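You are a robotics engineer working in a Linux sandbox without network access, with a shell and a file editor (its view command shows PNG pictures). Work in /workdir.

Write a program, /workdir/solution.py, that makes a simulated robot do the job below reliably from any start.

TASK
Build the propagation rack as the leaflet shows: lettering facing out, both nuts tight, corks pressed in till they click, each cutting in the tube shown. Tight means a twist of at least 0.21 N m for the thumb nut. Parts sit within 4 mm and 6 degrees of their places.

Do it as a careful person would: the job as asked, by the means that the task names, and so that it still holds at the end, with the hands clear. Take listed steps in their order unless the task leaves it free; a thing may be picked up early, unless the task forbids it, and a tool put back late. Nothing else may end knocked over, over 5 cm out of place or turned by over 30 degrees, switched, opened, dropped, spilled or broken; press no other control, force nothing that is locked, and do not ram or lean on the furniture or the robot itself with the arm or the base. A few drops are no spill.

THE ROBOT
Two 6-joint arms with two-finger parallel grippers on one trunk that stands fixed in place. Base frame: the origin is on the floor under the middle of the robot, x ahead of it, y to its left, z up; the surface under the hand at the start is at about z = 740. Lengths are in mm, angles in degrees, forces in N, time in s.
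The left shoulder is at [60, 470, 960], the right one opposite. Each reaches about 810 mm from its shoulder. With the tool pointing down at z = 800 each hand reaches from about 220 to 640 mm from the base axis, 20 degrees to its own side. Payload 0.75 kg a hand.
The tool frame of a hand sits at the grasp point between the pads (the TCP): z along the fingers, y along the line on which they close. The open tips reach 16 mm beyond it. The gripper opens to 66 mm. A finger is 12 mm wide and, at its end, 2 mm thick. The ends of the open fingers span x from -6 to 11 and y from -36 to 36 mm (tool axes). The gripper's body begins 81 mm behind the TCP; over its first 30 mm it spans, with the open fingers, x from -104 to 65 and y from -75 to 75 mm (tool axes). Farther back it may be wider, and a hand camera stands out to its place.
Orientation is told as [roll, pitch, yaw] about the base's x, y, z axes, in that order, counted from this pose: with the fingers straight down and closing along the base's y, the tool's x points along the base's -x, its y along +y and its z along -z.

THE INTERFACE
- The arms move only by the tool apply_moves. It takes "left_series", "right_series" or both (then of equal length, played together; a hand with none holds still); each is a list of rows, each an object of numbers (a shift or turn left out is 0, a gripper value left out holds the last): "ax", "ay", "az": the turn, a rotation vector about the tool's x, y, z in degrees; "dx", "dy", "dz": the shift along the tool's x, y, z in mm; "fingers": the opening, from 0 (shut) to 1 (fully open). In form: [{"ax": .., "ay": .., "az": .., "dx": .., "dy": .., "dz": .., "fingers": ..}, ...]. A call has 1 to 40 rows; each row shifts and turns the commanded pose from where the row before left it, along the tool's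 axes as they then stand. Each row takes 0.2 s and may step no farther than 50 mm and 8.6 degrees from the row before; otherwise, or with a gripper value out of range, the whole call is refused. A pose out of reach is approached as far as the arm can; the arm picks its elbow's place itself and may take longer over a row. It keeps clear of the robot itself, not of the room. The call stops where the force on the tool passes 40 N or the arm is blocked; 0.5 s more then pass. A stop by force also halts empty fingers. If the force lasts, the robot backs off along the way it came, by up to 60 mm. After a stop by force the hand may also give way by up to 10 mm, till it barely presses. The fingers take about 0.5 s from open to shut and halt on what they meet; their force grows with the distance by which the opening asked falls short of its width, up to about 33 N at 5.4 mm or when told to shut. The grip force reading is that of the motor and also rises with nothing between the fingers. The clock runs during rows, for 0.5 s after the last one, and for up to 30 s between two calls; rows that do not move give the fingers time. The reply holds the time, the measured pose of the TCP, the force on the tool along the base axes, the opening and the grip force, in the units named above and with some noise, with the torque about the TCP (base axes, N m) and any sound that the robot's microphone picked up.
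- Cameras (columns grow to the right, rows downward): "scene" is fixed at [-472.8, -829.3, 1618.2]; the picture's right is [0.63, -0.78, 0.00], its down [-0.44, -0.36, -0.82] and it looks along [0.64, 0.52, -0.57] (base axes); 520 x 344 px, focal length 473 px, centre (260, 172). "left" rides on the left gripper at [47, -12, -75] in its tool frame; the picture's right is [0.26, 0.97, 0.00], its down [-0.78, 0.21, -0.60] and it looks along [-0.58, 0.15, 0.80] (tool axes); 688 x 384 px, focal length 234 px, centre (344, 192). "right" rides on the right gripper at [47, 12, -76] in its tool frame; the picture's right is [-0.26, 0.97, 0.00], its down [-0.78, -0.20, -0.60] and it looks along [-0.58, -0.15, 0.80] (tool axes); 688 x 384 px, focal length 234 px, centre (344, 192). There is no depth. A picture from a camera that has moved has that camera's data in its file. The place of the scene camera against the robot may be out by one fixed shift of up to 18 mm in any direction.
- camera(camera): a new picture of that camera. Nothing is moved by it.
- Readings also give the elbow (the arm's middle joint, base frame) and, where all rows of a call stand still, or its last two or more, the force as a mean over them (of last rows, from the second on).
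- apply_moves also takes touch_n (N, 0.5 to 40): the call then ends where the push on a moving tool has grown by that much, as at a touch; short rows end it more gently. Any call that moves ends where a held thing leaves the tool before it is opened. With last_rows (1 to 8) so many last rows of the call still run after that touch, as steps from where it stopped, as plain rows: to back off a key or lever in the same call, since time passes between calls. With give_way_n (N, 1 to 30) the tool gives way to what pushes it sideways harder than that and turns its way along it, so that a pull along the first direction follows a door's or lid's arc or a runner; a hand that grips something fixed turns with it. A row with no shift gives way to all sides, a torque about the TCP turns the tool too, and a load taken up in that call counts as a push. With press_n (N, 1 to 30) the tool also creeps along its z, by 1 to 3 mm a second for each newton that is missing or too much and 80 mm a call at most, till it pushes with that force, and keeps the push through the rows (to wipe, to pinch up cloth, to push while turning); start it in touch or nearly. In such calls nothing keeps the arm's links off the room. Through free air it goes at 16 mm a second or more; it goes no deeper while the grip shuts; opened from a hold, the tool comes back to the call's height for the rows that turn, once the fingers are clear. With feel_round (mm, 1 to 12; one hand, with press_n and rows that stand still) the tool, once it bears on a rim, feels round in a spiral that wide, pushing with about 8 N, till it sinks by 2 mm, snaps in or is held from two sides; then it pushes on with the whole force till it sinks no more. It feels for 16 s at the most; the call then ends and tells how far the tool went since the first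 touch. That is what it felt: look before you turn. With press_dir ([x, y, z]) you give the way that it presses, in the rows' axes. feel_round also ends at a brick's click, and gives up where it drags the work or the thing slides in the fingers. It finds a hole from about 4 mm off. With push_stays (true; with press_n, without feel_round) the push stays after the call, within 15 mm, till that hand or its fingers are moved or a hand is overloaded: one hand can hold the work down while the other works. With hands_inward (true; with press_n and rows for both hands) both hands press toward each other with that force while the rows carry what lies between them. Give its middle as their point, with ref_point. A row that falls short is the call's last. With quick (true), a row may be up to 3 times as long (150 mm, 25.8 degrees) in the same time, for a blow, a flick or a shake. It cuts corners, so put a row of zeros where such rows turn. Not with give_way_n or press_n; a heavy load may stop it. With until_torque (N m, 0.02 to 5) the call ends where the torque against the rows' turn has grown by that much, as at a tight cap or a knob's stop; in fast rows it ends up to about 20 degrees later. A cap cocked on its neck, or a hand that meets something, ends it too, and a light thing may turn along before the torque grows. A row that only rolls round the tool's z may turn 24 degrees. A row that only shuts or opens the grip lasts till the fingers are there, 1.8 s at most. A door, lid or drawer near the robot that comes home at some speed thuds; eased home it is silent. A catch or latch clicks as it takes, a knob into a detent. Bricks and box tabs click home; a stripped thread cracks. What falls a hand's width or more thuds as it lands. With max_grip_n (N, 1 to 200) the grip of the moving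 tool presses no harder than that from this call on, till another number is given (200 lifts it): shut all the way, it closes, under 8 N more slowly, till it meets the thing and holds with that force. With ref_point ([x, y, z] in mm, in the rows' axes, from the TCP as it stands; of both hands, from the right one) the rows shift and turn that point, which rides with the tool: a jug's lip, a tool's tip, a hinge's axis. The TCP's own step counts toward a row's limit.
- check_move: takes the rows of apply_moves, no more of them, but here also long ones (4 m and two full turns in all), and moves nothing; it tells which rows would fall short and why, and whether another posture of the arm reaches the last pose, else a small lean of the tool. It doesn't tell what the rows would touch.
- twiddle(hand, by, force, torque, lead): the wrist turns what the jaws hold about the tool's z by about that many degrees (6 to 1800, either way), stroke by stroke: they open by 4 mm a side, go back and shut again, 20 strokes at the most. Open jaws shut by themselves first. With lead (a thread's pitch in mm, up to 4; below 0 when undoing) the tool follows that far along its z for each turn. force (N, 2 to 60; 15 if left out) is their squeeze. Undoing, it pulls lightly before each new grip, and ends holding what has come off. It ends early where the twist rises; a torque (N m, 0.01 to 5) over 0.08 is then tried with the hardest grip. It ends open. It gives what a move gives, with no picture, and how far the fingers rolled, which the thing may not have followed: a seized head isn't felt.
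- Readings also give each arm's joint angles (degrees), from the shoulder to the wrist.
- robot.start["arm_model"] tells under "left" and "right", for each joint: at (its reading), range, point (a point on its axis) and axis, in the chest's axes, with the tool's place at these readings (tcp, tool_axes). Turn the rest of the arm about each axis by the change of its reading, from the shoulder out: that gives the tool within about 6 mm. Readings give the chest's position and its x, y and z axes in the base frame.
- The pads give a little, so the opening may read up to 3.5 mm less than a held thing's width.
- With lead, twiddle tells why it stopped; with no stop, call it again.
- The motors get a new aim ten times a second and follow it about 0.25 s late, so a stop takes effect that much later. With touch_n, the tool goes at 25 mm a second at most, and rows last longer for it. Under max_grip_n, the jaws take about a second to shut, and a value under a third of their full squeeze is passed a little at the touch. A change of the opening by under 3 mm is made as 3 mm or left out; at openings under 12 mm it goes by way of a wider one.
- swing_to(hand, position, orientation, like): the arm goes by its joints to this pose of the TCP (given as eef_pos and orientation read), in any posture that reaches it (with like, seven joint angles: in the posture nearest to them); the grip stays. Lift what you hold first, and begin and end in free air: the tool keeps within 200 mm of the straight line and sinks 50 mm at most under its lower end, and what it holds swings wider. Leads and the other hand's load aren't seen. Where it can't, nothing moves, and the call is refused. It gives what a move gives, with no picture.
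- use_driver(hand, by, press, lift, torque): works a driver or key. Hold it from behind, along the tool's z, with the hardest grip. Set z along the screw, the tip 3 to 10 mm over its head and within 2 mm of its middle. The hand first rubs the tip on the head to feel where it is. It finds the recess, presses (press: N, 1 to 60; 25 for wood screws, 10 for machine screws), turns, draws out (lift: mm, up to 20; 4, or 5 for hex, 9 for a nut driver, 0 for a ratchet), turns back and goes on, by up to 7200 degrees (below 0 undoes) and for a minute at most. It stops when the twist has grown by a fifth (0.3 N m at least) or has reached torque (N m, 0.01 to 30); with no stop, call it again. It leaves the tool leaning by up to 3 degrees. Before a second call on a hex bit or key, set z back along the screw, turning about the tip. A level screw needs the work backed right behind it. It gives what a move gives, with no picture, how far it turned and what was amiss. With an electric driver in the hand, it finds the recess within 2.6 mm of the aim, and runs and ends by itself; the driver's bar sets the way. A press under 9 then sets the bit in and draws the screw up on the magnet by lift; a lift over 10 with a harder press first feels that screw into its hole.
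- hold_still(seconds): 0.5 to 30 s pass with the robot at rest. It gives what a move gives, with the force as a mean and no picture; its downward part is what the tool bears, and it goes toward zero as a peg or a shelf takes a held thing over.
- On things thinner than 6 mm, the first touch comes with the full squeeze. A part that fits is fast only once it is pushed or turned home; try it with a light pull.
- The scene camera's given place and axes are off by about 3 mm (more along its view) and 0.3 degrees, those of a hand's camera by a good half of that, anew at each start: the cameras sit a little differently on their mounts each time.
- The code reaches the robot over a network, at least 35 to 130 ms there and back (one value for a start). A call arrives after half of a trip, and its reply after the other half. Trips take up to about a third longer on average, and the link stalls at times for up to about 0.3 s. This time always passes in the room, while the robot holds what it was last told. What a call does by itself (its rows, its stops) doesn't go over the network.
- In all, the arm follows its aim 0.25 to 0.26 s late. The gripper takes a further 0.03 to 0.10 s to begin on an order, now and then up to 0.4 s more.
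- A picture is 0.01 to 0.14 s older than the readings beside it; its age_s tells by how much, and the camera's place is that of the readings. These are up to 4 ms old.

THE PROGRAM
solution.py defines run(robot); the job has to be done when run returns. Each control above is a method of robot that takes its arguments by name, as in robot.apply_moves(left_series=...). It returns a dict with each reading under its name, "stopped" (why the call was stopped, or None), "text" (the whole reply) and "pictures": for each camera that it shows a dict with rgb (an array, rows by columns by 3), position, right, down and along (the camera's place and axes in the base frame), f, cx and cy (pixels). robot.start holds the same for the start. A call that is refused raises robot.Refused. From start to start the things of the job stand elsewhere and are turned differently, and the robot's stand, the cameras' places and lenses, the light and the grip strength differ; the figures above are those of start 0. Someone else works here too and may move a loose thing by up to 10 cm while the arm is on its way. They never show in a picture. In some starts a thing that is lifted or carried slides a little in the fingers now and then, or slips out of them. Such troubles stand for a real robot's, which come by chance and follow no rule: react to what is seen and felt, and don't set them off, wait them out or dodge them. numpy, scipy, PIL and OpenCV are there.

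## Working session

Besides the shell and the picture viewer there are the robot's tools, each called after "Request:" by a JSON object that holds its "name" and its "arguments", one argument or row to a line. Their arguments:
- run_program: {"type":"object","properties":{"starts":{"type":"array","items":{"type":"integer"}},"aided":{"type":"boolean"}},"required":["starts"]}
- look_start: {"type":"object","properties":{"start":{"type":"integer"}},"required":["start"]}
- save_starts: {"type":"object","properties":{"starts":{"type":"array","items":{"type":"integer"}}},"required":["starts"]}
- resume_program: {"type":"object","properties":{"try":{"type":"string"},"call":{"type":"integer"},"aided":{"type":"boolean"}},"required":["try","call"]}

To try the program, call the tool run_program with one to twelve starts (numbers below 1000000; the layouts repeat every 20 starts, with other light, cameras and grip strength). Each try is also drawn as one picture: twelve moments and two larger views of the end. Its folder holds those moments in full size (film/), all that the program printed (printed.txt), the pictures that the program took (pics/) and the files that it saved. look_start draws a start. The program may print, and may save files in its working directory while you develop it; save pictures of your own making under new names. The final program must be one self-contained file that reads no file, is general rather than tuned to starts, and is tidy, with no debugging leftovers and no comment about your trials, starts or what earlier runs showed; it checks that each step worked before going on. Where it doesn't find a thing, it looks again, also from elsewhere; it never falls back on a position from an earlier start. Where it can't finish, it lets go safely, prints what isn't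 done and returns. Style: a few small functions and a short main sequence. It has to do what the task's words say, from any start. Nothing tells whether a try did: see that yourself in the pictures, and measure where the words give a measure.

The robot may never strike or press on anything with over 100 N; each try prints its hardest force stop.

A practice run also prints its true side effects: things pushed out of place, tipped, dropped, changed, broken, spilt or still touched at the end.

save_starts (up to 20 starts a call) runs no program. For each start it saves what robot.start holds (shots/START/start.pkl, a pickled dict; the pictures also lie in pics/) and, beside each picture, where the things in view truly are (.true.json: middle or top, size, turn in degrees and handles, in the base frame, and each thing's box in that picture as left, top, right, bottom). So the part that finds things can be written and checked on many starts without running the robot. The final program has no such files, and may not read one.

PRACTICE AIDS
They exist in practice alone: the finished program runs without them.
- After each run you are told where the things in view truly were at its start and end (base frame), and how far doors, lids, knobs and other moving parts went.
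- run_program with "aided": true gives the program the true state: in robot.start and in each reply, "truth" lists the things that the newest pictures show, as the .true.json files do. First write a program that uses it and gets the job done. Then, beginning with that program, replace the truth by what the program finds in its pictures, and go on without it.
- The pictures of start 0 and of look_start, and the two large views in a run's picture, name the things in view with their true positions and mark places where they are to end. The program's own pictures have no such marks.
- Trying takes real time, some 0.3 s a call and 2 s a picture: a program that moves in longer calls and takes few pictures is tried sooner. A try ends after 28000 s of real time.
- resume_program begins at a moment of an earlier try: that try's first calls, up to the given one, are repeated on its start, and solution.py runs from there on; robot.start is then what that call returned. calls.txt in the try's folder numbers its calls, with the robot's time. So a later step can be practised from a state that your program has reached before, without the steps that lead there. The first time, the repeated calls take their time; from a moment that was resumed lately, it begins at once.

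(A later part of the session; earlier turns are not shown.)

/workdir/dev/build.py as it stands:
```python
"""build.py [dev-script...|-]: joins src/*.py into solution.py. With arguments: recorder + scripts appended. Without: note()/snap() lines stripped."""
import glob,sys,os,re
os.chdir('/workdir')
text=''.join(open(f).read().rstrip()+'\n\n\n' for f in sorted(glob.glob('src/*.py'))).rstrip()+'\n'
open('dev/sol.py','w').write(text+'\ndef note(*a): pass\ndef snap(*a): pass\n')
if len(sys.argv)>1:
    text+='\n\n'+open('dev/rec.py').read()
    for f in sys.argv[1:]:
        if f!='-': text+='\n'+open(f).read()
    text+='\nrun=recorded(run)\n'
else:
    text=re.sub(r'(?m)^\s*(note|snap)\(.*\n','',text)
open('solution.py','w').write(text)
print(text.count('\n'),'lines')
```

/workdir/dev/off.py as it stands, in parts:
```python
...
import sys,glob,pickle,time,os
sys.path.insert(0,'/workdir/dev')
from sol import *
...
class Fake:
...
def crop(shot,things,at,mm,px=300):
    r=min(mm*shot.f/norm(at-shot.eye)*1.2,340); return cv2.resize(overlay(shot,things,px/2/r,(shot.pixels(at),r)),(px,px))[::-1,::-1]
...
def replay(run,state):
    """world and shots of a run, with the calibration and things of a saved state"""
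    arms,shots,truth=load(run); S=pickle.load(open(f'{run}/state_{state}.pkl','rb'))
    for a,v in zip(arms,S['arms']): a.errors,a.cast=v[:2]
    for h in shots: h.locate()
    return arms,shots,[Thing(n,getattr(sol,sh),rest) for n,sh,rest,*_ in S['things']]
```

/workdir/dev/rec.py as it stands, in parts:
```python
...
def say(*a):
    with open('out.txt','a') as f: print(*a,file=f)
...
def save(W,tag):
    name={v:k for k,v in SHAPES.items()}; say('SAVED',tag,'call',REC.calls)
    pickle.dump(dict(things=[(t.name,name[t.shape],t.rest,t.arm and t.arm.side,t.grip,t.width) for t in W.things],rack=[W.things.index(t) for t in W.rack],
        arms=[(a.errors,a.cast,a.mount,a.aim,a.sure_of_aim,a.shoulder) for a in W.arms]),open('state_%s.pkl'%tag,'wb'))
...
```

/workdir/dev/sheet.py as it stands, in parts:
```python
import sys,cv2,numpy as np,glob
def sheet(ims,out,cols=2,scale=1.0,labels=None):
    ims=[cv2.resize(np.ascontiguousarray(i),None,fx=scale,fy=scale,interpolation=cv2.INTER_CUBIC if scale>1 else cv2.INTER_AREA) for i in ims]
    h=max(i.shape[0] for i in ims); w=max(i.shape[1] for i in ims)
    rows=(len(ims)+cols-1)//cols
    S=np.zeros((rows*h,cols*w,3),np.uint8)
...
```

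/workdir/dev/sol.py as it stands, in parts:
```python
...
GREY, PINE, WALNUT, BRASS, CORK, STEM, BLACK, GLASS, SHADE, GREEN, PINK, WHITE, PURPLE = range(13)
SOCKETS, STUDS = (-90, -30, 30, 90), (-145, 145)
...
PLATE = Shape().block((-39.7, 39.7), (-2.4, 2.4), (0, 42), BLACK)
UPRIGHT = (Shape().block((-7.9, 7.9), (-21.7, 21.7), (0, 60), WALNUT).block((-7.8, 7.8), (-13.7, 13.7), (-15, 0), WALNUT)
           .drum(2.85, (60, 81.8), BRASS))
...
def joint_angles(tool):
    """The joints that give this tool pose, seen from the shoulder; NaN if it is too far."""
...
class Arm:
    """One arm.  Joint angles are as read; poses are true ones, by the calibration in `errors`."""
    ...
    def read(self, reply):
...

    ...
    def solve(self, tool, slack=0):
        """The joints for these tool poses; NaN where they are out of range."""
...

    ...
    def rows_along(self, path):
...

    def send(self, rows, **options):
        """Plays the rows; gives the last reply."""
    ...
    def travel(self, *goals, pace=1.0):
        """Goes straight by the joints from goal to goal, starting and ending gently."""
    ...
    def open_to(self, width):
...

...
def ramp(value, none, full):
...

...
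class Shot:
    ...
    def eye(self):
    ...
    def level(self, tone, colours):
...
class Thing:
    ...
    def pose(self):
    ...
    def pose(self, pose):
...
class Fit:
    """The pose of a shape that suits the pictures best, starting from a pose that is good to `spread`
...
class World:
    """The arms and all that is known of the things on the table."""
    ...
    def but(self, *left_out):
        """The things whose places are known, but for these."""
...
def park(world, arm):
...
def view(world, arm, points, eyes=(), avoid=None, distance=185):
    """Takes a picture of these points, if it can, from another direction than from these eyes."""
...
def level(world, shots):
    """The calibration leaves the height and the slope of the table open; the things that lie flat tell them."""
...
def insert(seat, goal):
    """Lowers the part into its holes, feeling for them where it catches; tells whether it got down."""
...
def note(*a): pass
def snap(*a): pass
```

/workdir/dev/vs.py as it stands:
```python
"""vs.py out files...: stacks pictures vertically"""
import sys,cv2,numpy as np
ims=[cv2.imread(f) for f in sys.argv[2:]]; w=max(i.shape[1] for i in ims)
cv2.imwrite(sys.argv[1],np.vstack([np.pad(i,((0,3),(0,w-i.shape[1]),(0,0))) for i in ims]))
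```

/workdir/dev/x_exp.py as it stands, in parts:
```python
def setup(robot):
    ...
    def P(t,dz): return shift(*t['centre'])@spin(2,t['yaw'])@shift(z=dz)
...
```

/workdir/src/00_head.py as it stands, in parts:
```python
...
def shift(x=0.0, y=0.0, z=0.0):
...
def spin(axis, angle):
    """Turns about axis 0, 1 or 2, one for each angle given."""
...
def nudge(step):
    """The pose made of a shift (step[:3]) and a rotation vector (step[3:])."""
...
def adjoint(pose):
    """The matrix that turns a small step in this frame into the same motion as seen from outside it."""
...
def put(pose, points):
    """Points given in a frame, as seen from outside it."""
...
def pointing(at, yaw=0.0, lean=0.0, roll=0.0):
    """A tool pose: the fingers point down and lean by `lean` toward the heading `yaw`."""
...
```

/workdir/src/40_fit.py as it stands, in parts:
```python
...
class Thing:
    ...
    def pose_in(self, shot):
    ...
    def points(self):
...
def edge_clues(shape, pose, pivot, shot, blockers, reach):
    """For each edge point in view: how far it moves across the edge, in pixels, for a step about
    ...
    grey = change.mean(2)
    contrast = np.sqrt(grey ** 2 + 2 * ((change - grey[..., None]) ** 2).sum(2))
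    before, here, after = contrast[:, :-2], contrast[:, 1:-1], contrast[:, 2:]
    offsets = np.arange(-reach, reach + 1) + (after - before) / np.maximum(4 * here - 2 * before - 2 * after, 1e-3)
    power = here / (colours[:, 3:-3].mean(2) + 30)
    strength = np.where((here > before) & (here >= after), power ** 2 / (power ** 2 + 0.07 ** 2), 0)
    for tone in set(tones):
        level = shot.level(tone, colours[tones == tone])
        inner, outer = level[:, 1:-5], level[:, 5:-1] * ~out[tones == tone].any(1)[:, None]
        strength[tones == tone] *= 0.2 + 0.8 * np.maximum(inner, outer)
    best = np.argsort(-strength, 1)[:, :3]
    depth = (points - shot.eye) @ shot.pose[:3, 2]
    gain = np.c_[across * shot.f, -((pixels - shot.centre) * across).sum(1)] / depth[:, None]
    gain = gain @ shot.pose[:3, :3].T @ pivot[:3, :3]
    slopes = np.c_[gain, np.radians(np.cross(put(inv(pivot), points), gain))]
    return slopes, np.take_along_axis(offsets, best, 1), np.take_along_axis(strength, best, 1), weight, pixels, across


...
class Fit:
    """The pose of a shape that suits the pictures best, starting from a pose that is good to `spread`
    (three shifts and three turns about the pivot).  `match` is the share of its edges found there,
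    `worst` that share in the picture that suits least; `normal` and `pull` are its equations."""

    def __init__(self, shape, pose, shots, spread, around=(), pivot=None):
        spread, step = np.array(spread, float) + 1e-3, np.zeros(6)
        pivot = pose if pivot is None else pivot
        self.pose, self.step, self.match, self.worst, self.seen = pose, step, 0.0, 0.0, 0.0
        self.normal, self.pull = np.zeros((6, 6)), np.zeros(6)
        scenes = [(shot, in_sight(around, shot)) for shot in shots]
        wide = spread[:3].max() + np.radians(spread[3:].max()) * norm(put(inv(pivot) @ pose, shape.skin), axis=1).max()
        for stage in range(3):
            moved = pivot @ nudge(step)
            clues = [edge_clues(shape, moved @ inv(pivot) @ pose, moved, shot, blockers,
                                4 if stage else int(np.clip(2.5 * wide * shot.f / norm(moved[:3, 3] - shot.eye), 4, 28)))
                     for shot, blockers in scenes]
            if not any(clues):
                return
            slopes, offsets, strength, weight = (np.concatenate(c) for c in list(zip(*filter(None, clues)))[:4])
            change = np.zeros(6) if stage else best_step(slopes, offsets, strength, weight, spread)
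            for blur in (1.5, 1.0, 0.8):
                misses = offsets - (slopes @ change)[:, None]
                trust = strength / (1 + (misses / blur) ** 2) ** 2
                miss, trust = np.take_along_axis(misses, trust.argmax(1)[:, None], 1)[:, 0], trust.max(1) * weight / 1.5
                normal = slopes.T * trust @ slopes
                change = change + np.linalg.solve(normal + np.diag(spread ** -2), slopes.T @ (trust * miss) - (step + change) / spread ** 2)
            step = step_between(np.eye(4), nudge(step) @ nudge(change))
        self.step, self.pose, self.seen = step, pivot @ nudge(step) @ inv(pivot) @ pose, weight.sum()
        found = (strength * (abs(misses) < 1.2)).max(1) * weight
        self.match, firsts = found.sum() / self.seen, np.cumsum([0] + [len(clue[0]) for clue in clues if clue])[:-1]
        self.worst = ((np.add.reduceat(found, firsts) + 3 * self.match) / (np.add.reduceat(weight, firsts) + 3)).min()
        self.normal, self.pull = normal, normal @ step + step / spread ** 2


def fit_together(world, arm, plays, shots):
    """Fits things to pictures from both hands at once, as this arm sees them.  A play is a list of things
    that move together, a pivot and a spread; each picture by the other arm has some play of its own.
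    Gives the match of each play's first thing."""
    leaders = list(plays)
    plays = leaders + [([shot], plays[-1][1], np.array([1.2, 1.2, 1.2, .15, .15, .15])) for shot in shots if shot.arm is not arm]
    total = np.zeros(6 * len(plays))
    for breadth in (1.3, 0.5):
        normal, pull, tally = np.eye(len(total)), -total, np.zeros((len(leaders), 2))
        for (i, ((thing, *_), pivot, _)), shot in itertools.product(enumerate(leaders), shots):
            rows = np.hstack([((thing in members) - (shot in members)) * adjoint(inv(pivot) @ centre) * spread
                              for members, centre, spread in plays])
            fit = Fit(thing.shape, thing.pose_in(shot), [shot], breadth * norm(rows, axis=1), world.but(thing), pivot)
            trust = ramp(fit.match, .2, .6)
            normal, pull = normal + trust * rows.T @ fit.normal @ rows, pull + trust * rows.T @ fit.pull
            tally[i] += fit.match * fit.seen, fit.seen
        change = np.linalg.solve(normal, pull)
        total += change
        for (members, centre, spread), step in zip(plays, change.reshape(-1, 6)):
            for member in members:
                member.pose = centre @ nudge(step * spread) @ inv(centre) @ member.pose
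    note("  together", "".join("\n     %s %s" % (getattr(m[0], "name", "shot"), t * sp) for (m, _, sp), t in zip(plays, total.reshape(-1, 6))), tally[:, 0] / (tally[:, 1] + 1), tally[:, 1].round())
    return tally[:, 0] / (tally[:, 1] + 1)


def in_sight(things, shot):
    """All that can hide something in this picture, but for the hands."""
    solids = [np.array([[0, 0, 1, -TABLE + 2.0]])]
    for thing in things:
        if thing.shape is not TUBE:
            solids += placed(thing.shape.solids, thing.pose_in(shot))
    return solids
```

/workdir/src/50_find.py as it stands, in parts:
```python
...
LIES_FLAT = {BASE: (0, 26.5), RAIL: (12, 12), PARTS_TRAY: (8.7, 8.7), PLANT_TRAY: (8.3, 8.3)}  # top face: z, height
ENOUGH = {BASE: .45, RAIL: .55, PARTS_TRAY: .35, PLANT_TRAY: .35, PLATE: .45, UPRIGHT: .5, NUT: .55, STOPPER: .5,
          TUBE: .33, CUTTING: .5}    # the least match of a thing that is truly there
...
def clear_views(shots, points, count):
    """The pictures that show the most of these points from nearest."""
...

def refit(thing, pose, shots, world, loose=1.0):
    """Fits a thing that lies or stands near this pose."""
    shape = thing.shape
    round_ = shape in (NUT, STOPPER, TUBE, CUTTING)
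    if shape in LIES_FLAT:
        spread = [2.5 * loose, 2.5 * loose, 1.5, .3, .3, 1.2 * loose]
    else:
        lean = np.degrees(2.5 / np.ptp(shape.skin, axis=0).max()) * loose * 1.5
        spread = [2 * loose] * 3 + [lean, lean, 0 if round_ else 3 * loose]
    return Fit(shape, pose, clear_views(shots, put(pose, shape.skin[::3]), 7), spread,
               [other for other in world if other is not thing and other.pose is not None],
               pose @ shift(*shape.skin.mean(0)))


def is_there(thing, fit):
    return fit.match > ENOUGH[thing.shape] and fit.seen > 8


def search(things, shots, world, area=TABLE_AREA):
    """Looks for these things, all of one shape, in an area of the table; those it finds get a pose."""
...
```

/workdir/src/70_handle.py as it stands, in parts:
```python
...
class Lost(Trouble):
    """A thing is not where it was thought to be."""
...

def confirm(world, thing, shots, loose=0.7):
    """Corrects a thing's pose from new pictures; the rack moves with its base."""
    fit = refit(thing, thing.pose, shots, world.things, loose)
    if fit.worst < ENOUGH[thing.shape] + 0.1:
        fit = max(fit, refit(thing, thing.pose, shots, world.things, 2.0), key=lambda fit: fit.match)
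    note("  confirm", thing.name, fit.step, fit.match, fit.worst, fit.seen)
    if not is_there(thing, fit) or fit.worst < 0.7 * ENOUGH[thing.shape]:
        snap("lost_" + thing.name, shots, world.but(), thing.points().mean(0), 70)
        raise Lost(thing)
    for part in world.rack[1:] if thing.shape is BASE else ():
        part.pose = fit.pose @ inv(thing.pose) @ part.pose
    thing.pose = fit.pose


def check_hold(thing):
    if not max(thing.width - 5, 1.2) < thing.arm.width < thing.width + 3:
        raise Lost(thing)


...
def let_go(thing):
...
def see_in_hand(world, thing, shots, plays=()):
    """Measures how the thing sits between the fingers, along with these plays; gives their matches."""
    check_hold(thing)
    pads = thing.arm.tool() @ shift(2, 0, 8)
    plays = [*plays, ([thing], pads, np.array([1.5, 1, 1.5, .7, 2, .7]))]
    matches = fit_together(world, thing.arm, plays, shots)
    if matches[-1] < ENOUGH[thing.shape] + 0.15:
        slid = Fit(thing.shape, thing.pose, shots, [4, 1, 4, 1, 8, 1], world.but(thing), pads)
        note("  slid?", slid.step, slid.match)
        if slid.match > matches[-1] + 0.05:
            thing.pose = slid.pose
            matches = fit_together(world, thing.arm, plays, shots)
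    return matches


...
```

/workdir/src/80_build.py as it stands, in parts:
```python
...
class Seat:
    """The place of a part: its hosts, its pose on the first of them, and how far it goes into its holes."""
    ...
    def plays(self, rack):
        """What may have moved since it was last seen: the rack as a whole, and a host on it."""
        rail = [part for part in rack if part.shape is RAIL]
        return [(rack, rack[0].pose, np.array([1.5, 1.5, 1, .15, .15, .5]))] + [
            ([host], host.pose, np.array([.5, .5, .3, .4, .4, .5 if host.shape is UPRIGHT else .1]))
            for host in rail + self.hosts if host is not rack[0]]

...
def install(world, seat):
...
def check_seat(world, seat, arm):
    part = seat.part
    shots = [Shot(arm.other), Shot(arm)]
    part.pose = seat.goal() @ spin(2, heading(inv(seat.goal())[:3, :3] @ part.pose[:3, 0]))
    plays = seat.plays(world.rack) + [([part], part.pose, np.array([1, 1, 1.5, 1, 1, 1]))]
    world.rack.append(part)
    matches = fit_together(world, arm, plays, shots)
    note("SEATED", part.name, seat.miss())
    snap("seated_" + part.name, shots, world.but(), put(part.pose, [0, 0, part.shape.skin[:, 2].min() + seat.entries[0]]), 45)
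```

```bash
cd /workdir && grep -v "    stop" runs/017_start0/out.txt | head -52| cut -c1-150;  grep -E "above|pressed|felt|SEAT" runs/017_start7/out.txt | cut -c1-100; python3 dev/vs.py /tmp/v.png runs/017_start0/snap/*lost* runs/017_start0/snap/005*
```

```text
  plan plate 3.19 inf
  confirm plate [ 0.29 -0.07 -0.1   0.87 -0.35  0.28] 0.83 0.8 101.19
take plate left lean 30.13 width 5.0
  shut [-0.78  0.04  0.2   0.91  0.09  0.15] 3.8
  together 
     base [-0.8  -0.13 -0.01  0.    0.08 -0.  ]
     plate [-0.42 -0.62 -0.34 -0.43 -0.1  -0.24]
     shot [ 1.36 -1.44  0.26 -0.03 -0.02  0.03] [0.83 0.77] [291. 115.]
  above [ 0.66  1.12 19.04  0.34 -0.28  0.11]
  pressed [ 2.27  0.97 -0.5   0.21 -0.53  0.3 ] |  t162 F[-2.93  4.27  5.99] F[-4.08 -2.61  1.9 ]
  together 
     base [ 0.23 -0.31  0.48 -0.02  0.09  0.09]
     plate [ 0.49  1.03 -0.47  0.26  0.35 -0.11]
     shot [-0.6  -1.81 -0.1   0.07 -0.01  0.05] [0.81 0.86] [315. 109.]
SEATED plate [ 0.49  1.03 -0.48  0.24  0.44  0.19]
SAVED 2 call 110
  plan upright 1.09 inf
  confirm upright [-0.12  0.53 -0.4   0.35  0.3   0.32] 0.81 0.81 176.33
take upright left lean 0.54 width 44.0
  shut [-0.57  0.01 -1.03  0.33  0.19 -0.06] 42.8
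  together 
     base [ 0.7   0.78 -1.26  0.02 -0.18  0.03]
     upright [-0.72 -0.69 -1.26 -0.22 -0.98  0.11]
     shot [ 0.33 -1.06  1.24 -0.03 -0.08 -0.02] [0.76 0.82] [314. 219.]
  above [-1.25 -1.23 15.27 -0.13  0.49 -0.01]
  pressed [ 0.48  0.61  0.73 -0.14  0.38  0.06] |  t224 F[-4.75  5.99  5.51] F[-1.16 -6.59  2.16]
  together 
     base [-0.03 -0.21  0.22  0.03  0.03 -0.01]
     upright [ 0.57  0.66  0.52 -0.22 -0.25  0.18]
     shot [-0.57 -1.59 -0.85 -0.   -0.03 -0.02] [0.78 0.83] [306. 194.]
SEATED upright [ 0.57  0.66  0.52 -0.19 -0.23  0.24]
SAVED 3 call 144
  plan upright inf 3.57
  confirm upright [ 0.46  0.16  0.34  0.04  0.1  -0.28] 0.79 0.7 202.19
take upright left lean 15.09 width 44.0
  shut [ 1.16 -0.97  0.75  0.23  0.23  0.19] 43.0
  together 
     upright [ 0.53 -0.73 -0.56 -1.07 -0.47 -0.13] [0.83] [144.]
  down [ 0.31  1.18 -0.85  0.46  0.    0.17]
  plan upright 1.34 inf
  confirm upright [-0.55 -0.06  0.79 -0.05 -0.48 -0.1 ] 0.5 0.24 273.78
Traceback (most recent call last):
  File "solution.py", line 1467, in outer
    try: run(REC)
         ~~~^^^^^
  File "solution.py", line 1549, in run
    arm=install(W,seat); let_go(seat.part); check_seat(W,seat,arm); save(W,'%d'%len(W.rack))
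  File "solution.py", line 1420, in install
    fetch(world, part, seat.goal(), seat.entries[0] + ABOVE)
    ~~~~~^^^^^^^^^^^^^^^^^^^^^^^^^^^^^^^^^^^^^^^^^^^^^^^^^^^
  File "solution.py", line 1336, in fetch
    take(world, thing, first)
SEATED plate [ 1.    0.26 -5.95  0.04  1.63 -0.3 ]
  above [ 2.13  1.48 17.24  0.16 -0.53  0.09]
  pressed [ 1.5   1.61 15.24  0.26 -0.44 -0.21] |  t212 F[0.04 0.44 8.07] F[-0.08  0.56  2.88]
  felt [ 0.62  0.52  0.57 -0.05 -0.44 -0.42] | the left tool went since the first touch: [-0.6, 0.8,
  pressed [ 0.72  0.73  0.46  0.06 -0.44 -0.42] |  t219 F[-1.85  2.09  8.08] F[-0.4  -1.62 -0.24]
SEATED upright [ 0.5   0.32  0.36 -0.28 -0.25 -0.52]
  above [ 1.12  1.11 16.4   0.42 -0.26  0.24]
  pressed [ 0.33  0.43 11.01  0.32 -0.06  0.1 ] |  t337 F[-2.19  8.57  2.46] F[-0.13  0.87  7.09]
  felt [0.32 0.26 0.87 0.78 0.27 0.03] | the right tool went since the first touch: [-0.1, -0.4, 0.1
  pressed [0.61 0.27 0.86 0.78 0.17 0.04] |  t357 F[-0.68  3.38  1.6 ] F[-4.17 -2.88  7.91]
SEATED upright [-0.59  0.12  0.25 -0.39  1.23 -0.18]
```

View /tmp/v.png

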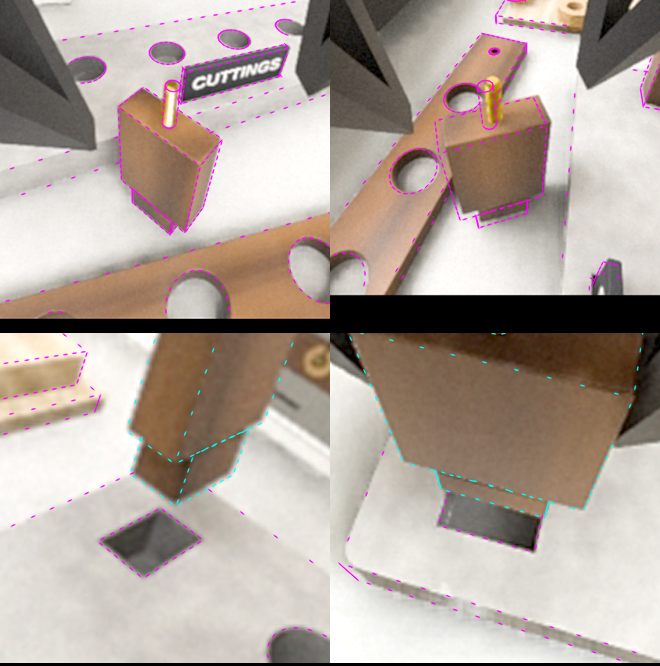

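```bash
cd /workdir && export OMP_NUM_THREADS=1 OPENBLAS_NUM_THREADS=1 && sed -n '11,16p' runs/017_start7/out.txt | cut -c1-120; grep -B5 "SEATED plate" runs/017_start7/out.txt; cat > /tmp/a.py <<'E'
import sys; sys.path.insert(0,'/workdir/dev')
from off import *
arms,shots,T=replay('runs/017_start7',2); N=lambda n:[t for t in T if t.name==n]; base=N('base')[0]; p=N('plate')[0]
p.pose=base.pose@shift(0,-36,-16)
for s in shots[28:30]:
    f=Fit(PLATE,p.pose,[s],[1.5,1.5,2,1.3,1.3,1.3],[t for t in T if t is not p]); print(f.step,f.match,f.seen)
cv2.imwrite('/tmp/v.png',np.hstack([crop(s,[base,p],put(p.pose,[0,0,25]),50,500) for s in shots[28:30]]))
E
python3 /tmp/a.py
```

```text
     plate [-0.96 -0.35 -1.6  -0.26  0.23  0.08]
     shot [ 0.17 -0.44  0.17  0.03 -0.01 -0.07] [0.78 0.84] [331. 116.]
    stop 10 [-0.76 -0.77 -0.44] 0.13
    stop 7 [ 0.09  0.86 -0.92] 0.19
    stop 5 [ 0.12  1.5  -1.41] 0.22
    stop 3 [ 0.57  0.67 -1.02] 0.09
  pressed [ 1.13  0.73  0.49 -0.14 -0.41  0.21] |  t155 F[-0.99  1.37  6.16] F[-2.07 -4.6   0.41]
  together 
     base [ 0.02 -0.23 -0.08  0.02 -0.01  0.05]
     plate [ 1.14  0.29 -5.89  0.03  1.65 -0.51]
     shot [-0.29 -0.26 -0.42 -0.14  0.06  0.01] [0.77 0.82] [352.  92.]
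SEATED plate [ 1.    0.26 -5.95  0.04  1.63 -0.3 ]
[ 0.78  0.77  0.06 -0.23  0.18  0.01] 0.852399931884665 51.331868771626716
[-0.36  0.17  0.38  0.44 -0.56  0.04] 0.7971397296601773 45.29934279347765
```

View /tmp/v.png

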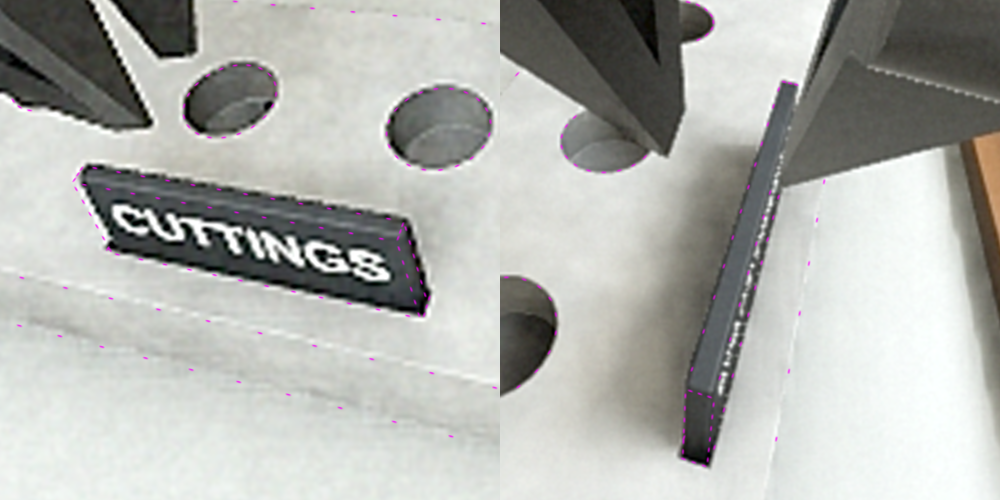

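```bash
cd /workdir && python3 - <<'E'
p='src/40_fit.py'; s=open(p).read()
s=s.replace('''        inner, outer = level[:, 1:-5], level[:, 5:-1] * ~out[tones == tone].any(1)[:, None]
        strength[tones == tone] *= 0.2 + 0.8 * np.maximum(inner, outer)
''','''        inner, outer, rim = level[:, 1:-5], level[:, 5:-1], out[tones == tone].any(1)[:, None]
        stands_out = 1 - 0.45 * outer * (tone not in (GREY, PINE, GLASS))
        strength[tones == tone] *= 0.2 + 0.8 * np.where(rim, inner * stands_out, np.maximum(inner, outer))
''')
s=s.replace('''`match` is the share of its edges found there,
    `worst` that share in the picture that suits least; `normal` and `pull` are its equations."""''','''`match` is the share of its edges found there;
    `normal` and `pull` are its equations."""''')
s=s.replace("self.pose, self.step, self.match, self.worst, self.seen = pose, step, 0.0, 0.0, 0.0","self.pose, self.step, self.match, self.seen = pose, step, 0.0, 0.0")
a=s.index("        found = (strength * (abs"); b=s.index("        self.normal, self.pull = normal, normal")
s=s[:a]+"        self.match = (strength * (abs(misses) < 1.2)).max(1) @ weight / self.seen\n"+s[b:]
a=s.index('def fit_together'); b=s.index('def in_sight')
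s=s[:a]+'''def fit_together(world, arm, plays, shots):
    """Fits things to several pictures at once, as this arm sees them.  A play is a list of things that
    move together, a pivot and a spread; each picture by the other arm has some play of its own.
    Gives the match of each play's first thing."""
    leaders = list(plays)
    plays = leaders + [([shot], plays[-1][1], [1.2, 1.2, 1.2, .15, .15, .15]) for shot in shots if shot.arm is not arm]
    total = np.zeros(6 * len(plays))
    for breadth in (1.3, 0.4):
        normal, pull = np.eye(len(total)), -total
        for ((thing, *_), pivot, _), shot in itertools.product(leaders, shots):
            rows = np.hstack([((thing in members) - (shot in members)) * adjoint(inv(pivot) @ centre) * spread
                              for members, centre, spread in plays])
            fit = Fit(thing.shape, thing.pose_in(shot), [shot], breadth * norm(rows, axis=1), world.but(thing), pivot)
            trust = ramp(fit.match, .2, .6)
            normal, pull = normal + trust * rows.T @ fit.normal @ rows, pull + trust * rows.T @ fit.pull
        change = np.linalg.solve(normal, pull)
        total += change
        for (members, centre, spread), step in zip(plays, change.reshape(-1, 6)):
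            for member in members:
                member.pose = centre @ nudge(step * spread) @ inv(centre) @ member.pose
    matches = [match_of(world, thing, shots) for (thing, *_), _, _ in leaders]
    note("  together", "".join("\\n     %s %s" % (getattr(m[0], "name", "shot"), t * sp) for (m, _, sp), t in zip(plays, total.reshape(-1, 6))), np.array(matches))
    return matches


def match_of(world, thing, shots):
    """The share of the thing's edges that these pictures show where it is thought to be."""
    clues = [edge_clues(thing.shape, thing.pose_in(shot), shift(), shot, in_sight(world.but(thing), shot), 3) for shot in shots]
    found = sum((strength * (abs(offsets) < 1.2)).max(1) @ weight for _, offsets, strength, weight, *_ in filter(None, clues))
    return found / (sum(clue[3].sum() for clue in filter(None, clues)) + 1)


'''+s[b:]
open(p,'w').write(s)

p='src/50_find.py'; s=open(p).read()
a=s.index('def refit'); b=s.index('def is_there')
s=s[:a]+'''def play_of(shape, pose, loose):
    """The pivot and the spread for a shape that lies or stands near this pose."""
    lean = np.degrees(3.7 / np.ptp(shape.skin, axis=0).max()) * loose
    spread = ([2.5 * loose, 2.5 * loose, 1.5, .3, .3, 1.2 * loose] if shape in LIES_FLAT
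              else [2 * loose] * 3 + [lean, lean, 3 * loose * (shape in (PLATE, UPRIGHT))])
    return pose @ shift(*shape.skin.mean(0)), spread


def refit(thing, pose, shots, world, loose=1.0):
    pivot, spread = play_of(thing.shape, pose, loose)
    return Fit(thing.shape, pose, clear_views(shots, put(pose, thing.shape.skin[::3]), 7), spread,
               [other for other in world if other is not thing and other.pose is not None], pivot)


'''+s[b:]
open(p,'w').write(s)

p='src/70_handle.py'; s=open(p).read()
a=s.index('def confirm'); b=s.index('def check_hold')
s=s[:a]+'''def confirm(world, thing, shots):
    """Corrects a thing's pose from new pictures, of which the last one has to show it."""
    expected, tries = thing.pose, []
    for loose in (0.8, 2.0):
        thing.pose = expected
        match = fit_together(world, shots[-1].arm, [([thing], *play_of(thing.shape, expected, loose))], shots)[0]
        tries.append((min(match, match_of(world, thing, shots[-1:]) + 0.1), thing.pose))
        if tries[-1][0] > ENOUGH[thing.shape] + 0.15:
            break
    match, thing.pose = max(tries, key=lambda found: found[0])
    if match < ENOUGH[thing.shape]:
        snap("lost_" + thing.name, shots, world.but(), thing.points().mean(0), 70)
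        thing.pose = expected
        raise Lost(thing)


'''+s[b:]
s=s.replace("np.array([1.5, 1, 1.5, .7, 2, .7])","[1.5, 1, 1.5, .7, 2, .7]")
open(p,'w').write(s)
p='src/80_build.py'; s=open(p).read()
s=s.replace("np.array([1.5, 1.5, 1, .15, .15, .5])","[1.5, 1.5, 1, .15, .15, .5]").replace("np.array([.5, .5, .3, .4, .4, .5 if host.shape is UPRIGHT else .1])","[.5, .5, .3, .4, .4, .5 * (host.shape is UPRIGHT) + .1]").replace("np.array([1, 1, 1.5, 1, 1, 1])","[.7, .7, .7, .7, .7, .7]")
open(p,'w').write(s)
E
cat > dev/x_1.py <<'E'
def run(robot):
    W=setup(robot); N=lambda n:[t for t in W.things if t.name==n]; base=N('base')[0]
    ups=sorted(N('upright'),key=lambda t:-t.pose[1,3])
    seats=[Seat(N('plate')[0],[base],(0,-36,-16),[16],6)]+[Seat(u,[base],(x,12,0),[15],6) for u,x in zip(ups,STUDS)]+[Seat(N('rail')[0],ups,None,[22],6)]
    for seat in seats:
        for k in range(3):
            try: arm=install(W,seat); break
            except Lost as e:
                t=e.thing; say(str(e)); shots=[]
                for a in W.arms:
                    if not a.held: 
                        park(W,a.other); a.open_to(66)
                        for j in range(2): shots+=view(W,a,t.points(),[s.eye for s in shots],distance=230)
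                t.pose=None; search([t],shots,W.things)
        let_go(seat.part); check_seat(W,seat,arm); save(W,'%d'%len(W.rack))
E
python3 dev/build.py dev/x_exp.py dev/x_1.py; python3 -c "import solution"
```

```text
1568 lines
```

Request:
{"name": "run_program", "arguments": {
  "starts": [0,7],
  "aided": true
}}

```text
start 0: the program ran to its end; ended at 423 s after 242 calls; force stops 0; side effects: none; picture: runs/018_start0/film.png
truly, at the start (base frame, mm): rack base middle [401.0, -90.0, 753.0], turned -86.0 degrees; rack rail middle [258.0, -56.0, 746.0], turned -96.0 degrees; name plate middle [285.0, 255.0, 770.0], turned -90.0 degrees; rack upright middle [445.0, 305.0, 798.0], turned -90.0 degrees; rack upright middle [445.0, 205.0, 798.0], turned -90.0 degrees; rooting tube middle [306.0, -325.0, 804.0], turned -90.0 degrees; green cutting middle [426.0, -437.0, 845.0], turned -90.0 degrees; rooting tube middle [306.0, -381.0, 804.0], turned -90.0 degrees; pink cutting middle [425.0, -325.0, 845.0], turned -90.0 degrees; rooting tube middle [306.0, -437.0, 804.0], turned -90.0 degrees; white cutting middle [426.0, -493.0, 845.0], turned -90.0 degrees; rooting tube middle [307.0, -493.0, 804.0], turned -90.0 degrees; purple cutting middle [425.0, -381.0, 845.0], turned -90.0 degrees; thumb nut middle [388.0, 263.0, 757.0], turned -88.0 degrees; thumb nut middle [268.0, 181.0, 757.0], turned -69.0 degrees; bored cork middle [335.0, 336.0, 760.0], turned -90.0 degrees
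truly, at the end (base frame, mm): rack base middle [401.0, -90.0, 753.0], turned -86.0 degrees; rack rail middle [414.0, -88.0, 833.0], turned -87.0 degrees; name plate middle [365.0, -93.0, 772.0], turned -87.0 degrees; rack upright middle [405.0, 55.0, 800.0], turned -86.0 degrees; rack upright middle [423.0, -234.0, 800.0], turned 94.0 degrees; rooting tube middle [306.0, -325.0, 804.0], turned -90.0 degrees; green cutting middle [426.0, -437.0, 845.0], turned -90.0 degrees; rooting tube middle [306.0, -381.0, 804.0], turned -90.0 degrees; pink cutting middle [425.0, -325.0, 845.0], turned -90.0 degrees; rooting tube middle [306.0, -437.0, 804.0], turned -90.0 degrees; white cutting middle [426.0, -493.0, 845.0], turned -90.0 degrees; rooting tube middle [307.0, -493.0, 804.0], turned -90.0 degrees; purple cutting middle [425.0, -381.0, 845.0], turned -90.0 degrees; thumb nut middle [388.0, 263.0, 757.0], turned -88.0 degrees; thumb nut middle [268.0, 181.0, 757.0], turned -69.0 degrees; bored cork middle [335.0, 336.0, 760.0], turned -90.0 degrees

start 7: the program ran to its end; ended at 256 s after 139 calls; force stops 0; side effects: pr plate is still touched; picture: runs/018_start7/film.png
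truly, at the start (base frame, mm): rack base middle [397.0, -58.0, 753.0], turned -93.0 degrees; rack rail middle [271.0, -88.0, 746.0], turned -85.0 degrees; name plate middle [285.0, 255.0, 770.0], turned -90.0 degrees; rack upright middle [445.0, 305.0, 798.0], turned -90.0 degrees; rack upright middle [445.0, 205.0, 798.0], turned -90.0 degrees; rooting tube middle [279.0, -320.0, 804.0], turned -88.0 degrees; green cutting middle [403.0, -427.0, 845.0], turned -88.0 degrees; rooting tube middle [281.0, -376.0, 804.0], turned -88.0 degrees; pink cutting middle [399.0, -315.0, 845.0], turned -88.0 degrees; rooting tube middle [283.0, -432.0, 804.0], turned -88.0 degrees; white cutting middle [405.0, -483.0, 845.0], turned -88.0 degrees; rooting tube middle [286.0, -488.0, 804.0], turned -88.0 degrees; purple cutting middle [401.0, -371.0, 845.0], turned -88.0 degrees; thumb nut middle [380.0, 262.0, 757.0], turned 93.0 degrees; thumb nut middle [393.0, 182.0, 757.0], turned -102.0 degrees; bored cork middle [335.0, 336.0, 760.0], turned -90.0 degrees
truly, at the end (base frame, mm): rack base middle [397.0, -58.0, 753.0], turned -93.0 degrees; rack rail middle [271.0, -88.0, 746.0], turned -85.0 degrees; name plate middle [360.0, -59.0, 809.0], turned -94.0 degrees; rack upright middle [444.0, 305.0, 798.0], turned -90.0 degrees; rack upright middle [445.0, 205.0, 798.0], turned -90.0 degrees; rooting tube middle [279.0, -320.0, 804.0], turned -88.0 degrees; green cutting middle [403.0, -427.0, 845.0], turned -88.0 degrees; rooting tube middle [281.0, -376.0, 804.0], turned -88.0 degrees; pink cutting middle [399.0, -315.0, 845.0], turned -88.0 degrees; rooting tube middle [283.0, -432.0, 804.0], turned -88.0 degrees; white cutting middle [405.0, -483.0, 845.0],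 turned -88.0 degrees; rooting tube middle [286.0, -488.0, 804.0], turned -88.0 degrees; purple cutting middle [401.0, -371.0, 845.0], turned -88.0 degrees; thumb nut middle [380.0, 262.0, 757.0], turned 93.0 degrees; thumb nut middle [393.0, 182.0, 757.0], turned -101.0 degrees; bored cork middle [334.0, 336.0, 760.0], turned -90.0 degrees
", line 1411, in insert
    arm.approach(shift(z=seat.entries[0]) @ goal @ inv(part.grip), -Z, (10, 7, 5, 3, 1.5), tip, breadth)
    ~~~~~~~~~~~~^^^^^^^^^^^^^^^^^^^^^^^^^^^^^^^^^^^^^^^^^^^^^^^^^^^^^^^^^^^^^^^^^^^^^^^^^^^^^^^^^^^^^^^^
  File "solution.py", line 451, in approach
    self.glide(back @ shift(*wrist) @ nudge(fix) @ shift(*-wrist) @ goal, way=way)
    ~~~~~~~~~~^^^^^^^^^^^^^^^^^^^^^^^^^^^^^^^^^^^^^^^^^^^^^^^^^^^^^^^^^^^^^^^^^^^^
  File "solution.py", line 439, in glide
    raise Trouble("the %s arm cannot reach there" % self.side)
<run_path>.Trouble: the left arm cannot reach there
```

```bash
cd /workdir && grep -E "above|pressed|felt|SEAT|SAVED" runs/018_start0/out.txt | cut -c1-100; head -32 runs/018_start7/out.txt | cut -c1-130; ls runs/018_start7/snap; python3 dev/vs.py /tmp/v.png runs/018_start7/snap/*up_plate* runs/018_start0/snap/*up_rail*
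```

```text
  above [ 1.13  0.27 19.04 -0.1  -0.41 -0.14]
  pressed [ 1.92  0.34 -0.58 -0.15 -0.56 -0.09] |  t162 F[-3.12  5.59  6.22] F[-4.02 -2.71  1.9 ]
SEATED plate [ 0.42 -0.1  -0.27  0.04  0.48 -0.08]
SAVED 2 call 110
  above [ 1.73  1.41 18.08  0.38 -0.15 -0.13]
  pressed [ 1.95  2.15 15.35  0.48 -0.25 -0.03] |  t224 F[-0.69  0.11  7.92] F[-0.83 -5.77  2.01]
  felt [-0.07 -0.28  1.47  1.31 -1.34  0.63] | the left tool went since the first touch: [-3.1, 2.9,
  pressed [ 1.87  0.68  0.99  1.51 -1.74  0.64] |  t235 F[-4.03  4.87  6.52] F[-0.25 -0.4   0.38]
SEATED upright [ 0.47  0.28  0.35 -0.09 -0.23  0.71]
SAVED 3 call 146
  above [-1.17  0.09 14.89  0.4   0.59 -0.2 ]
  pressed [-0.7  -0.86  0.85  0.18  0.53 -0.36] |  t354 F[-2.32  9.23  2.36] F[-0.19  1.35  6.49]
SEATED upright [ 0.38 -0.54 -0.13  0.04 -0.8  -0.4 ]
SAVED 4 call 205
  above [-1.25  0.99 23.91  0.17  0.45 -0.08]
  pressed [-1.71  1.38  0.34  0.41  0.61 -0.09] |  t417 F[-2.2  14.4   0.39] F[1.65 0.97 4.91]
SEATED rail [-1.03  0.67 -0.12 -0.11  0.22 -0.05]
SAVED 5 call 242
  plan plate 2.57 inf
  together 
     plate [ 0.03  0.04  0.38  0.67 -0.14  0.26] [0.83]
take plate left lean 15.61 width 5.0
    stop 22 [ 2.26 -0.83  1.18] 0.06
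    stop 12 [-0.08  0.08  0.3 ] 0.16
    stop 5 [-1.52  0.01 -1.31] 0.08
    stop 0 [-2.31  1.89 -1.64] -0.21
  shut [ 2.27 -2.33  1.    0.52  0.38 -0.21] 3.7
  together 
     base [-0.45 -0.28 -0.08  0.05 -0.    0.01]
     plate [ 0.21 -0.15 -0.49 -0.26 -0.44  0.16]
     shot [ 0.11 -0.31 -0.02  0.05 -0.02 -0.06] [0.76 0.78]
    stop 10 [-1.37  0.08 -2.2 ] 0.26
    stop 7 [-0.82 -0.92  0.49] 0.24
    stop 5 [ 0.72  0.05 -0.71] 0.19
    stop 3 [ 1.23 -0.51  1.28] -0.32
    stop 1.5 [ 1.75 -1.61  2.07] -0.27
  above [ 1.55  1.81 19.57  0.43  0.03  0.27]
  pressed [ 4.2   3.21 16.35  0.61 -0.57  0.23] |  t155 F[-3.09  4.22  7.58] F[-1.96 -4.52  0.53]
  felt [ 4.38  0.26 11.1   1.44 -4.38  1.53] | the left tool went since the first touch: [-3.3, 2.6, -5.8] t172 F[1.68 0.27 8.55] 
  pressed [ 4.48  0.27 11.    1.44 -4.38  1.53] |  t174 F[0.8  5.04 8.56] F[-0.42 -2.05  0.67]
  felt [-1.34  0.06  8.04  0.97 -5.76 -0.86] | the left tool went since the first touch: [0.1, 6.3, -3.1] t191 F[ 2.2  -0.88  8.59
  together 
     base [-0.14  0.02  0.21  0.06  0.   -0.1 ]
     plate [ 1.5  -0.23 -0.94 -0.24 -5.86 -1.29]
     shot [ 0.35 -0.45 -0.54 -0.04 -0.05 -0.02] [0.81 0.67]
    stop 10 [ 0.14 -0.1  -1.69] 0.18
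    stop 7 [ 1.25 -1.66  0.97] 0.14
    stop 5 [ 0.78 -0.89  0.98] -0.44
    stop 3 [ 0.37 -0.42  0.79] -0.44
    stop 1.5 [-0.55  0.01  0.12] 0.09
001_take_plate.png
002_up_plate.png
003_stuck_plate.png
004_up_plate.png
005_stuck_plate.png
006_up_plate.png
```

View /tmp/v.png

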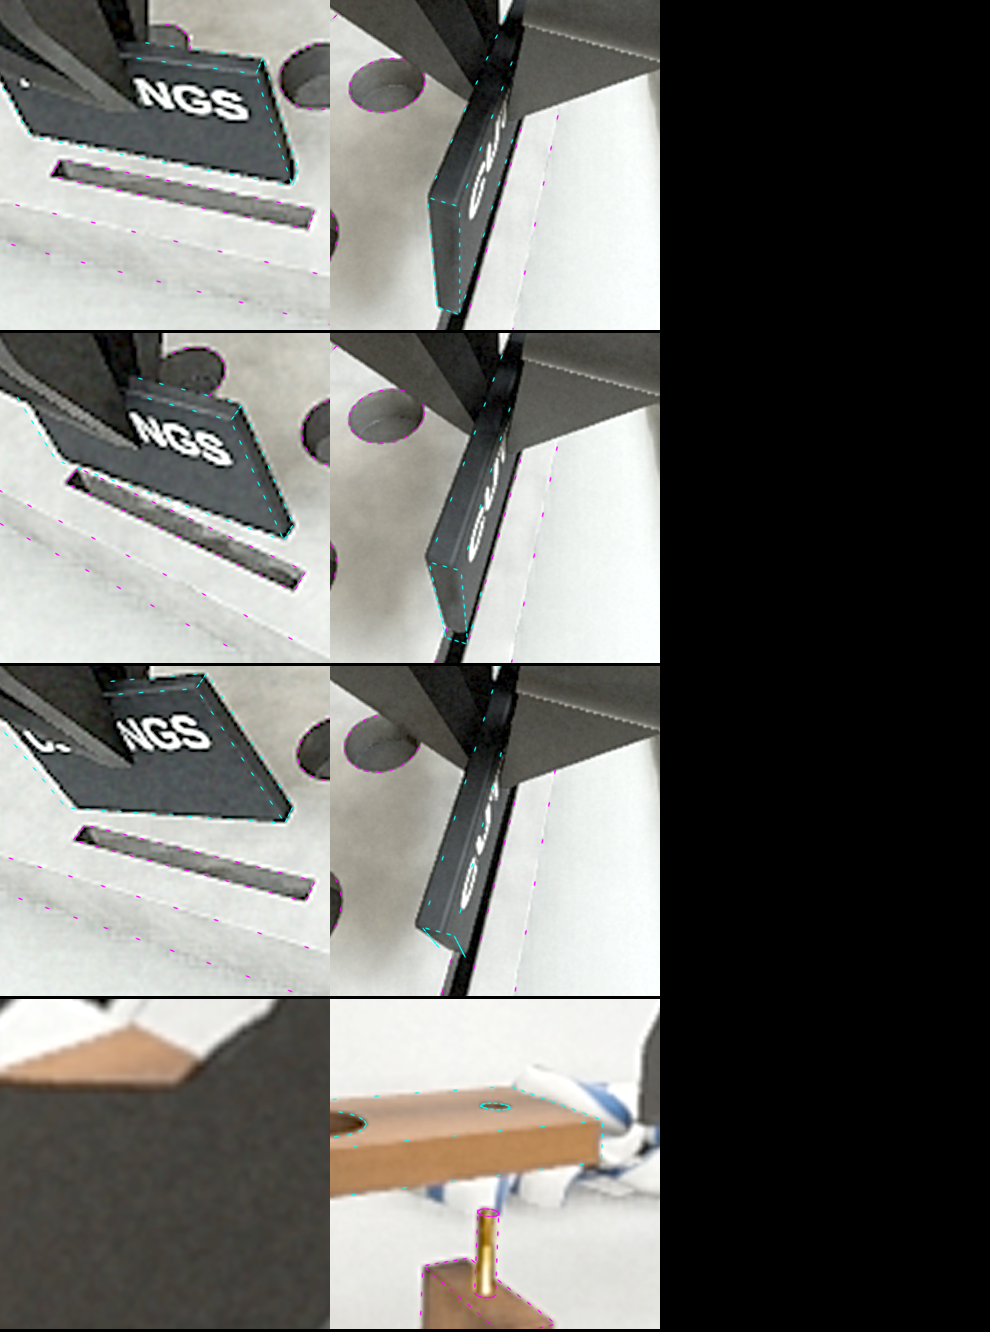

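```bash
cd /workdir && export OMP_NUM_THREADS=1 OPENBLAS_NUM_THREADS=1 && cat > dev/t_joint.py <<'E'
from off import *
run,side,lo,hi=sys.argv[1],sys.argv[2],int(sys.argv[3]),int(sys.argv[4])
R=Fake(run); a=Arm(R,side); aim=a.read_pose; pq=a.q; pa=a.q
for i,(n,k,r) in enumerate(R.log):
    if isinstance(r,str) or n=='camera' or i==0: continue
    a.read(r); mine=False
    if n=='swing_to' and k['hand']==side: aim=nudge(np.r_[k['position'],Rotation.from_euler('xyz',k['orientation'],degrees=True).as_rotvec(degrees=True)])@spin(1,180); mine=True
    for row in k.get(side+'_series',[]): aim=aim@nudge([row.get(c,0) for c in('dx','dy','dz','ax','ay','az')]); mine=True
    qa=joint_angles(inv(a.shoulder)@aim)
    if lo<=i<=hi: print(i,n[:5],'*' if mine else ' ','P' if 'press_n' in k else ' ','daim',qa-pa,'dq',a.q-pq,'lag',qa-a.q,'F',np.array(r[side+'_contact_force']).round(0))
    pq,pa=a.q,qa
print(a.q)
E
cd dev; python3 t_joint.py ../runs/018_start7 left 84 107
```

```text
84 hold_     daim [0. 0. 0. 0. 0. 0.] dq [ 0.01 -0.    0.03 -0.02 -0.03  0.03] lag [ 0.16 -1.07  0.02 -0.11 -0.06  0.3 ] F [ 5. -4. -3.]
86 apply *   daim [-2.14  6.13  0.73 -4.23 -6.62  3.4 ] dq [-1.41  5.33  0.56 -4.29 -6.17  3.78] lag [-0.56 -0.27  0.19 -0.05 -0.51 -0.08] F [ 2. -0.  3.]
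87 apply *   daim [-0.45  2.28 -0.11 -1.76 -1.48  1.55] dq [-0.56  2.08  0.22 -1.9  -1.92  1.74] lag [-0.45 -0.07 -0.14  0.09 -0.07 -0.28] F [2. 0. 4.]
88 apply *   daim [-0.3   1.57 -0.13 -1.57 -1.35  1.3 ] dq [-0.61  1.71  0.08 -1.45 -1.7   1.01] lag [-0.15 -0.21 -0.34 -0.02  0.28  0.01] F [0. 2. 2.]
89 apply *   daim [-0.16  0.88 -0.1  -1.01 -1.08  0.87] dq [ 0.04  1.06 -0.02 -0.93 -0.54  0.83] lag [-0.35 -0.39 -0.42 -0.1  -0.25  0.06] F [-2.  2.  4.]
90 apply *   daim [0. 0. 0. 0. 0. 0.] dq [-0.07 -0.04  0.01 -0.38 -0.31  0.28] lag [-0.29 -0.35 -0.43  0.28  0.06 -0.22] F [1. 1. 3.]
91 apply *   daim [  0.23 -10.27  -2.44   9.91  10.13 -11.37] dq [ -0.05  -9.4   -2.14  10.63  10.38 -11.81] lag [ 0.   -1.22 -0.73 -0.43 -0.18  0.22] F [-1.  1. -6.]
92 apply *   daim [-20.93  49.53 -82.19  12.05  29.94 -31.83] dq [-20.75  48.56 -81.33  11.75  29.45 -31.45] lag [-0.18 -0.25 -1.59 -0.12  0.31 -0.16] F [-9. 14.  0.]
93 apply     daim [0. 0. 0. 0. 0. 0.] dq [-0.04  0.11 -0.09 -0.02 -0.01  0.07] lag [-0.14 -0.35 -1.51 -0.11  0.32 -0.23] F [-9. 14.  1.]
94 hold_     daim [0. 0. 0. 0. 0. 0.] dq [-0.    0.06 -0.11  0.01  0.05 -0.01] lag [-0.14 -0.41 -1.39 -0.11  0.27 -0.21] F [-8. 13.  1.]
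96 hold_     daim [0. 0. 0. 0. 0. 0.] dq [-0.01  0.01 -0.05  0.    0.03 -0.01] lag [-0.13 -0.43 -1.35 -0.12  0.24 -0.2 ] F [-7. 13.  2.]
98 apply *   daim [ 0.48  1.22 -0.17 -0.2  -0.58  0.4 ] dq [ 0.01  1.54 -0.75  0.01  0.06  0.03] lag [ 0.33 -0.74 -0.77 -0.33 -0.41  0.16] F [-9. 14.  0.]
99 apply *   daim [ 0.    0.1   0.05  0.23 -0.32 -0.26] dq [ 0.03  0.03  0.06 -0.14 -0.38  0.11] lag [ 0.3  -0.67 -0.79  0.04 -0.35 -0.21] F [-8. 12.  1.]
100 apply *   daim [ 0.    0.18  0.09  0.25 -0.22 -0.25] dq [ 0.02  0.45 -0.32  0.45  0.06 -0.18] lag [ 0.28 -0.94 -0.37 -0.16 -0.62 -0.28] F [-8. 13.  1.]
101 apply *   daim [-0.    0.12  0.06 -0.14 -0.1  -0.07] dq [-0.    0.05 -0.09  0.05 -0.12 -0.52] lag [ 0.29 -0.88 -0.22 -0.36 -0.61  0.17] F [-4.  7.  3.]
102 apply *   daim [-0.    0.2   0.09 -0.19 -0.07  0.35] dq [-0.01  0.03  0.14 -0.08 -0.51  0.15] lag [ 0.29 -0.7  -0.27 -0.47 -0.16  0.37] F [-2.  2.  2.]
103 apply * P daim [0. 0. 0. 0. 0. 0.] dq [ 0.05  0.47 -0.17 -0.32 -0.86  0.34] lag [ 0.24 -1.17 -0.1  -0.14  0.7   0.04] F [-4.  6.  9.]
104 apply * P daim [0. 0. 0. 0. 0. 0.] dq [ 0.23 -3.17  8.18 -2.55 -8.55  1.39] lag [ 0.01  2.   -8.27  2.41  9.25 -1.35] F [0. 4. 9.]
105 apply * P daim [0. 0. 0. 0. 0. 0.] dq [-0.01  0.03 -0.04  0.    0.01 -0.01] lag [ 0.02  1.97 -8.24  2.41  9.25 -1.34] F [1. 5. 8.]
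106 apply * P daim [0. 0. 0. 0. 0. 0.] dq [ 1.06 -1.02  3.   -3.08 -1.94  5.45] lag [ -1.04   2.99 -11.24   5.48  11.19  -6.8 ] F [-8.  3. 13.]
107 hold_     daim [0. 0. 0. 0. 0. 0.] dq [ 0.01  0.01 -0.02 -0.    0.01  0.01] lag [ -1.05   2.98 -11.21   5.48  11.17  -6.8 ] F [-8.  3. 11.]
[-59.08  57.43  42.23  -5.15  71.98  36.78]
```

```bash
cd /workdir && cat > dev/x_2.py <<'E'
def run(robot):
    W=World(robot); a=W.arms[0]; park(W,W.arms[1])
    a.travel(a.solve(pointing((400,50,1000),-60,5)))
    out=[]
    for j,st,n in((0,.05,24),(1,.1,30),(2,.08,26),(3,.06,24),(4,.06,26),(5,.06,24)):
        q=joint_angles(inv(a.shoulder)@a.aim); rec=[]
        for d in [st]*n+[-st]*int(n*1.5):
            q[j]+=d; r=a.send(a.rows_along([q.copy()])); rec.append(np.r_[q,a.q,r['time']])
        out.append(np.array(rec))
    pickle.dump(out,open('ramp.pkl','wb'))
E
python3 dev/build.py dev/x_2.py; cat > dev/plot.py <<'E'
import numpy as np,cv2
def plot(series,w=400,h=260,title=''):
    im=np.full((h,w,3),255,'u1'); P=np.vstack([np.c_[x,y] for x,y in series]); lo,hi=P.min(0),P.max(0); sc=np.array([w-20,h-30])/np.maximum(hi-lo,1e-6)
    for (x,y),c in zip(series,[(0,0,0),(0,0,255),(255,0,0),(0,160,0),(200,0,200),(0,160,200),(120,120,120)]):
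        u=((np.c_[x,y]-lo)*sc+10); u[:,1]=h-u[:,1]; cv2.polylines(im,[(u*16).astype(np.int32)],False,c,1,cv2.LINE_AA,4)
    cv2.putText(im,'%s x %.2f..%.2f y %.2f..%.2f'%(title,lo[0],hi[0],lo[1],hi[1]),(4,12),0,.42,(0,0,0),1); return im
E
```

```text
1527 lines
```

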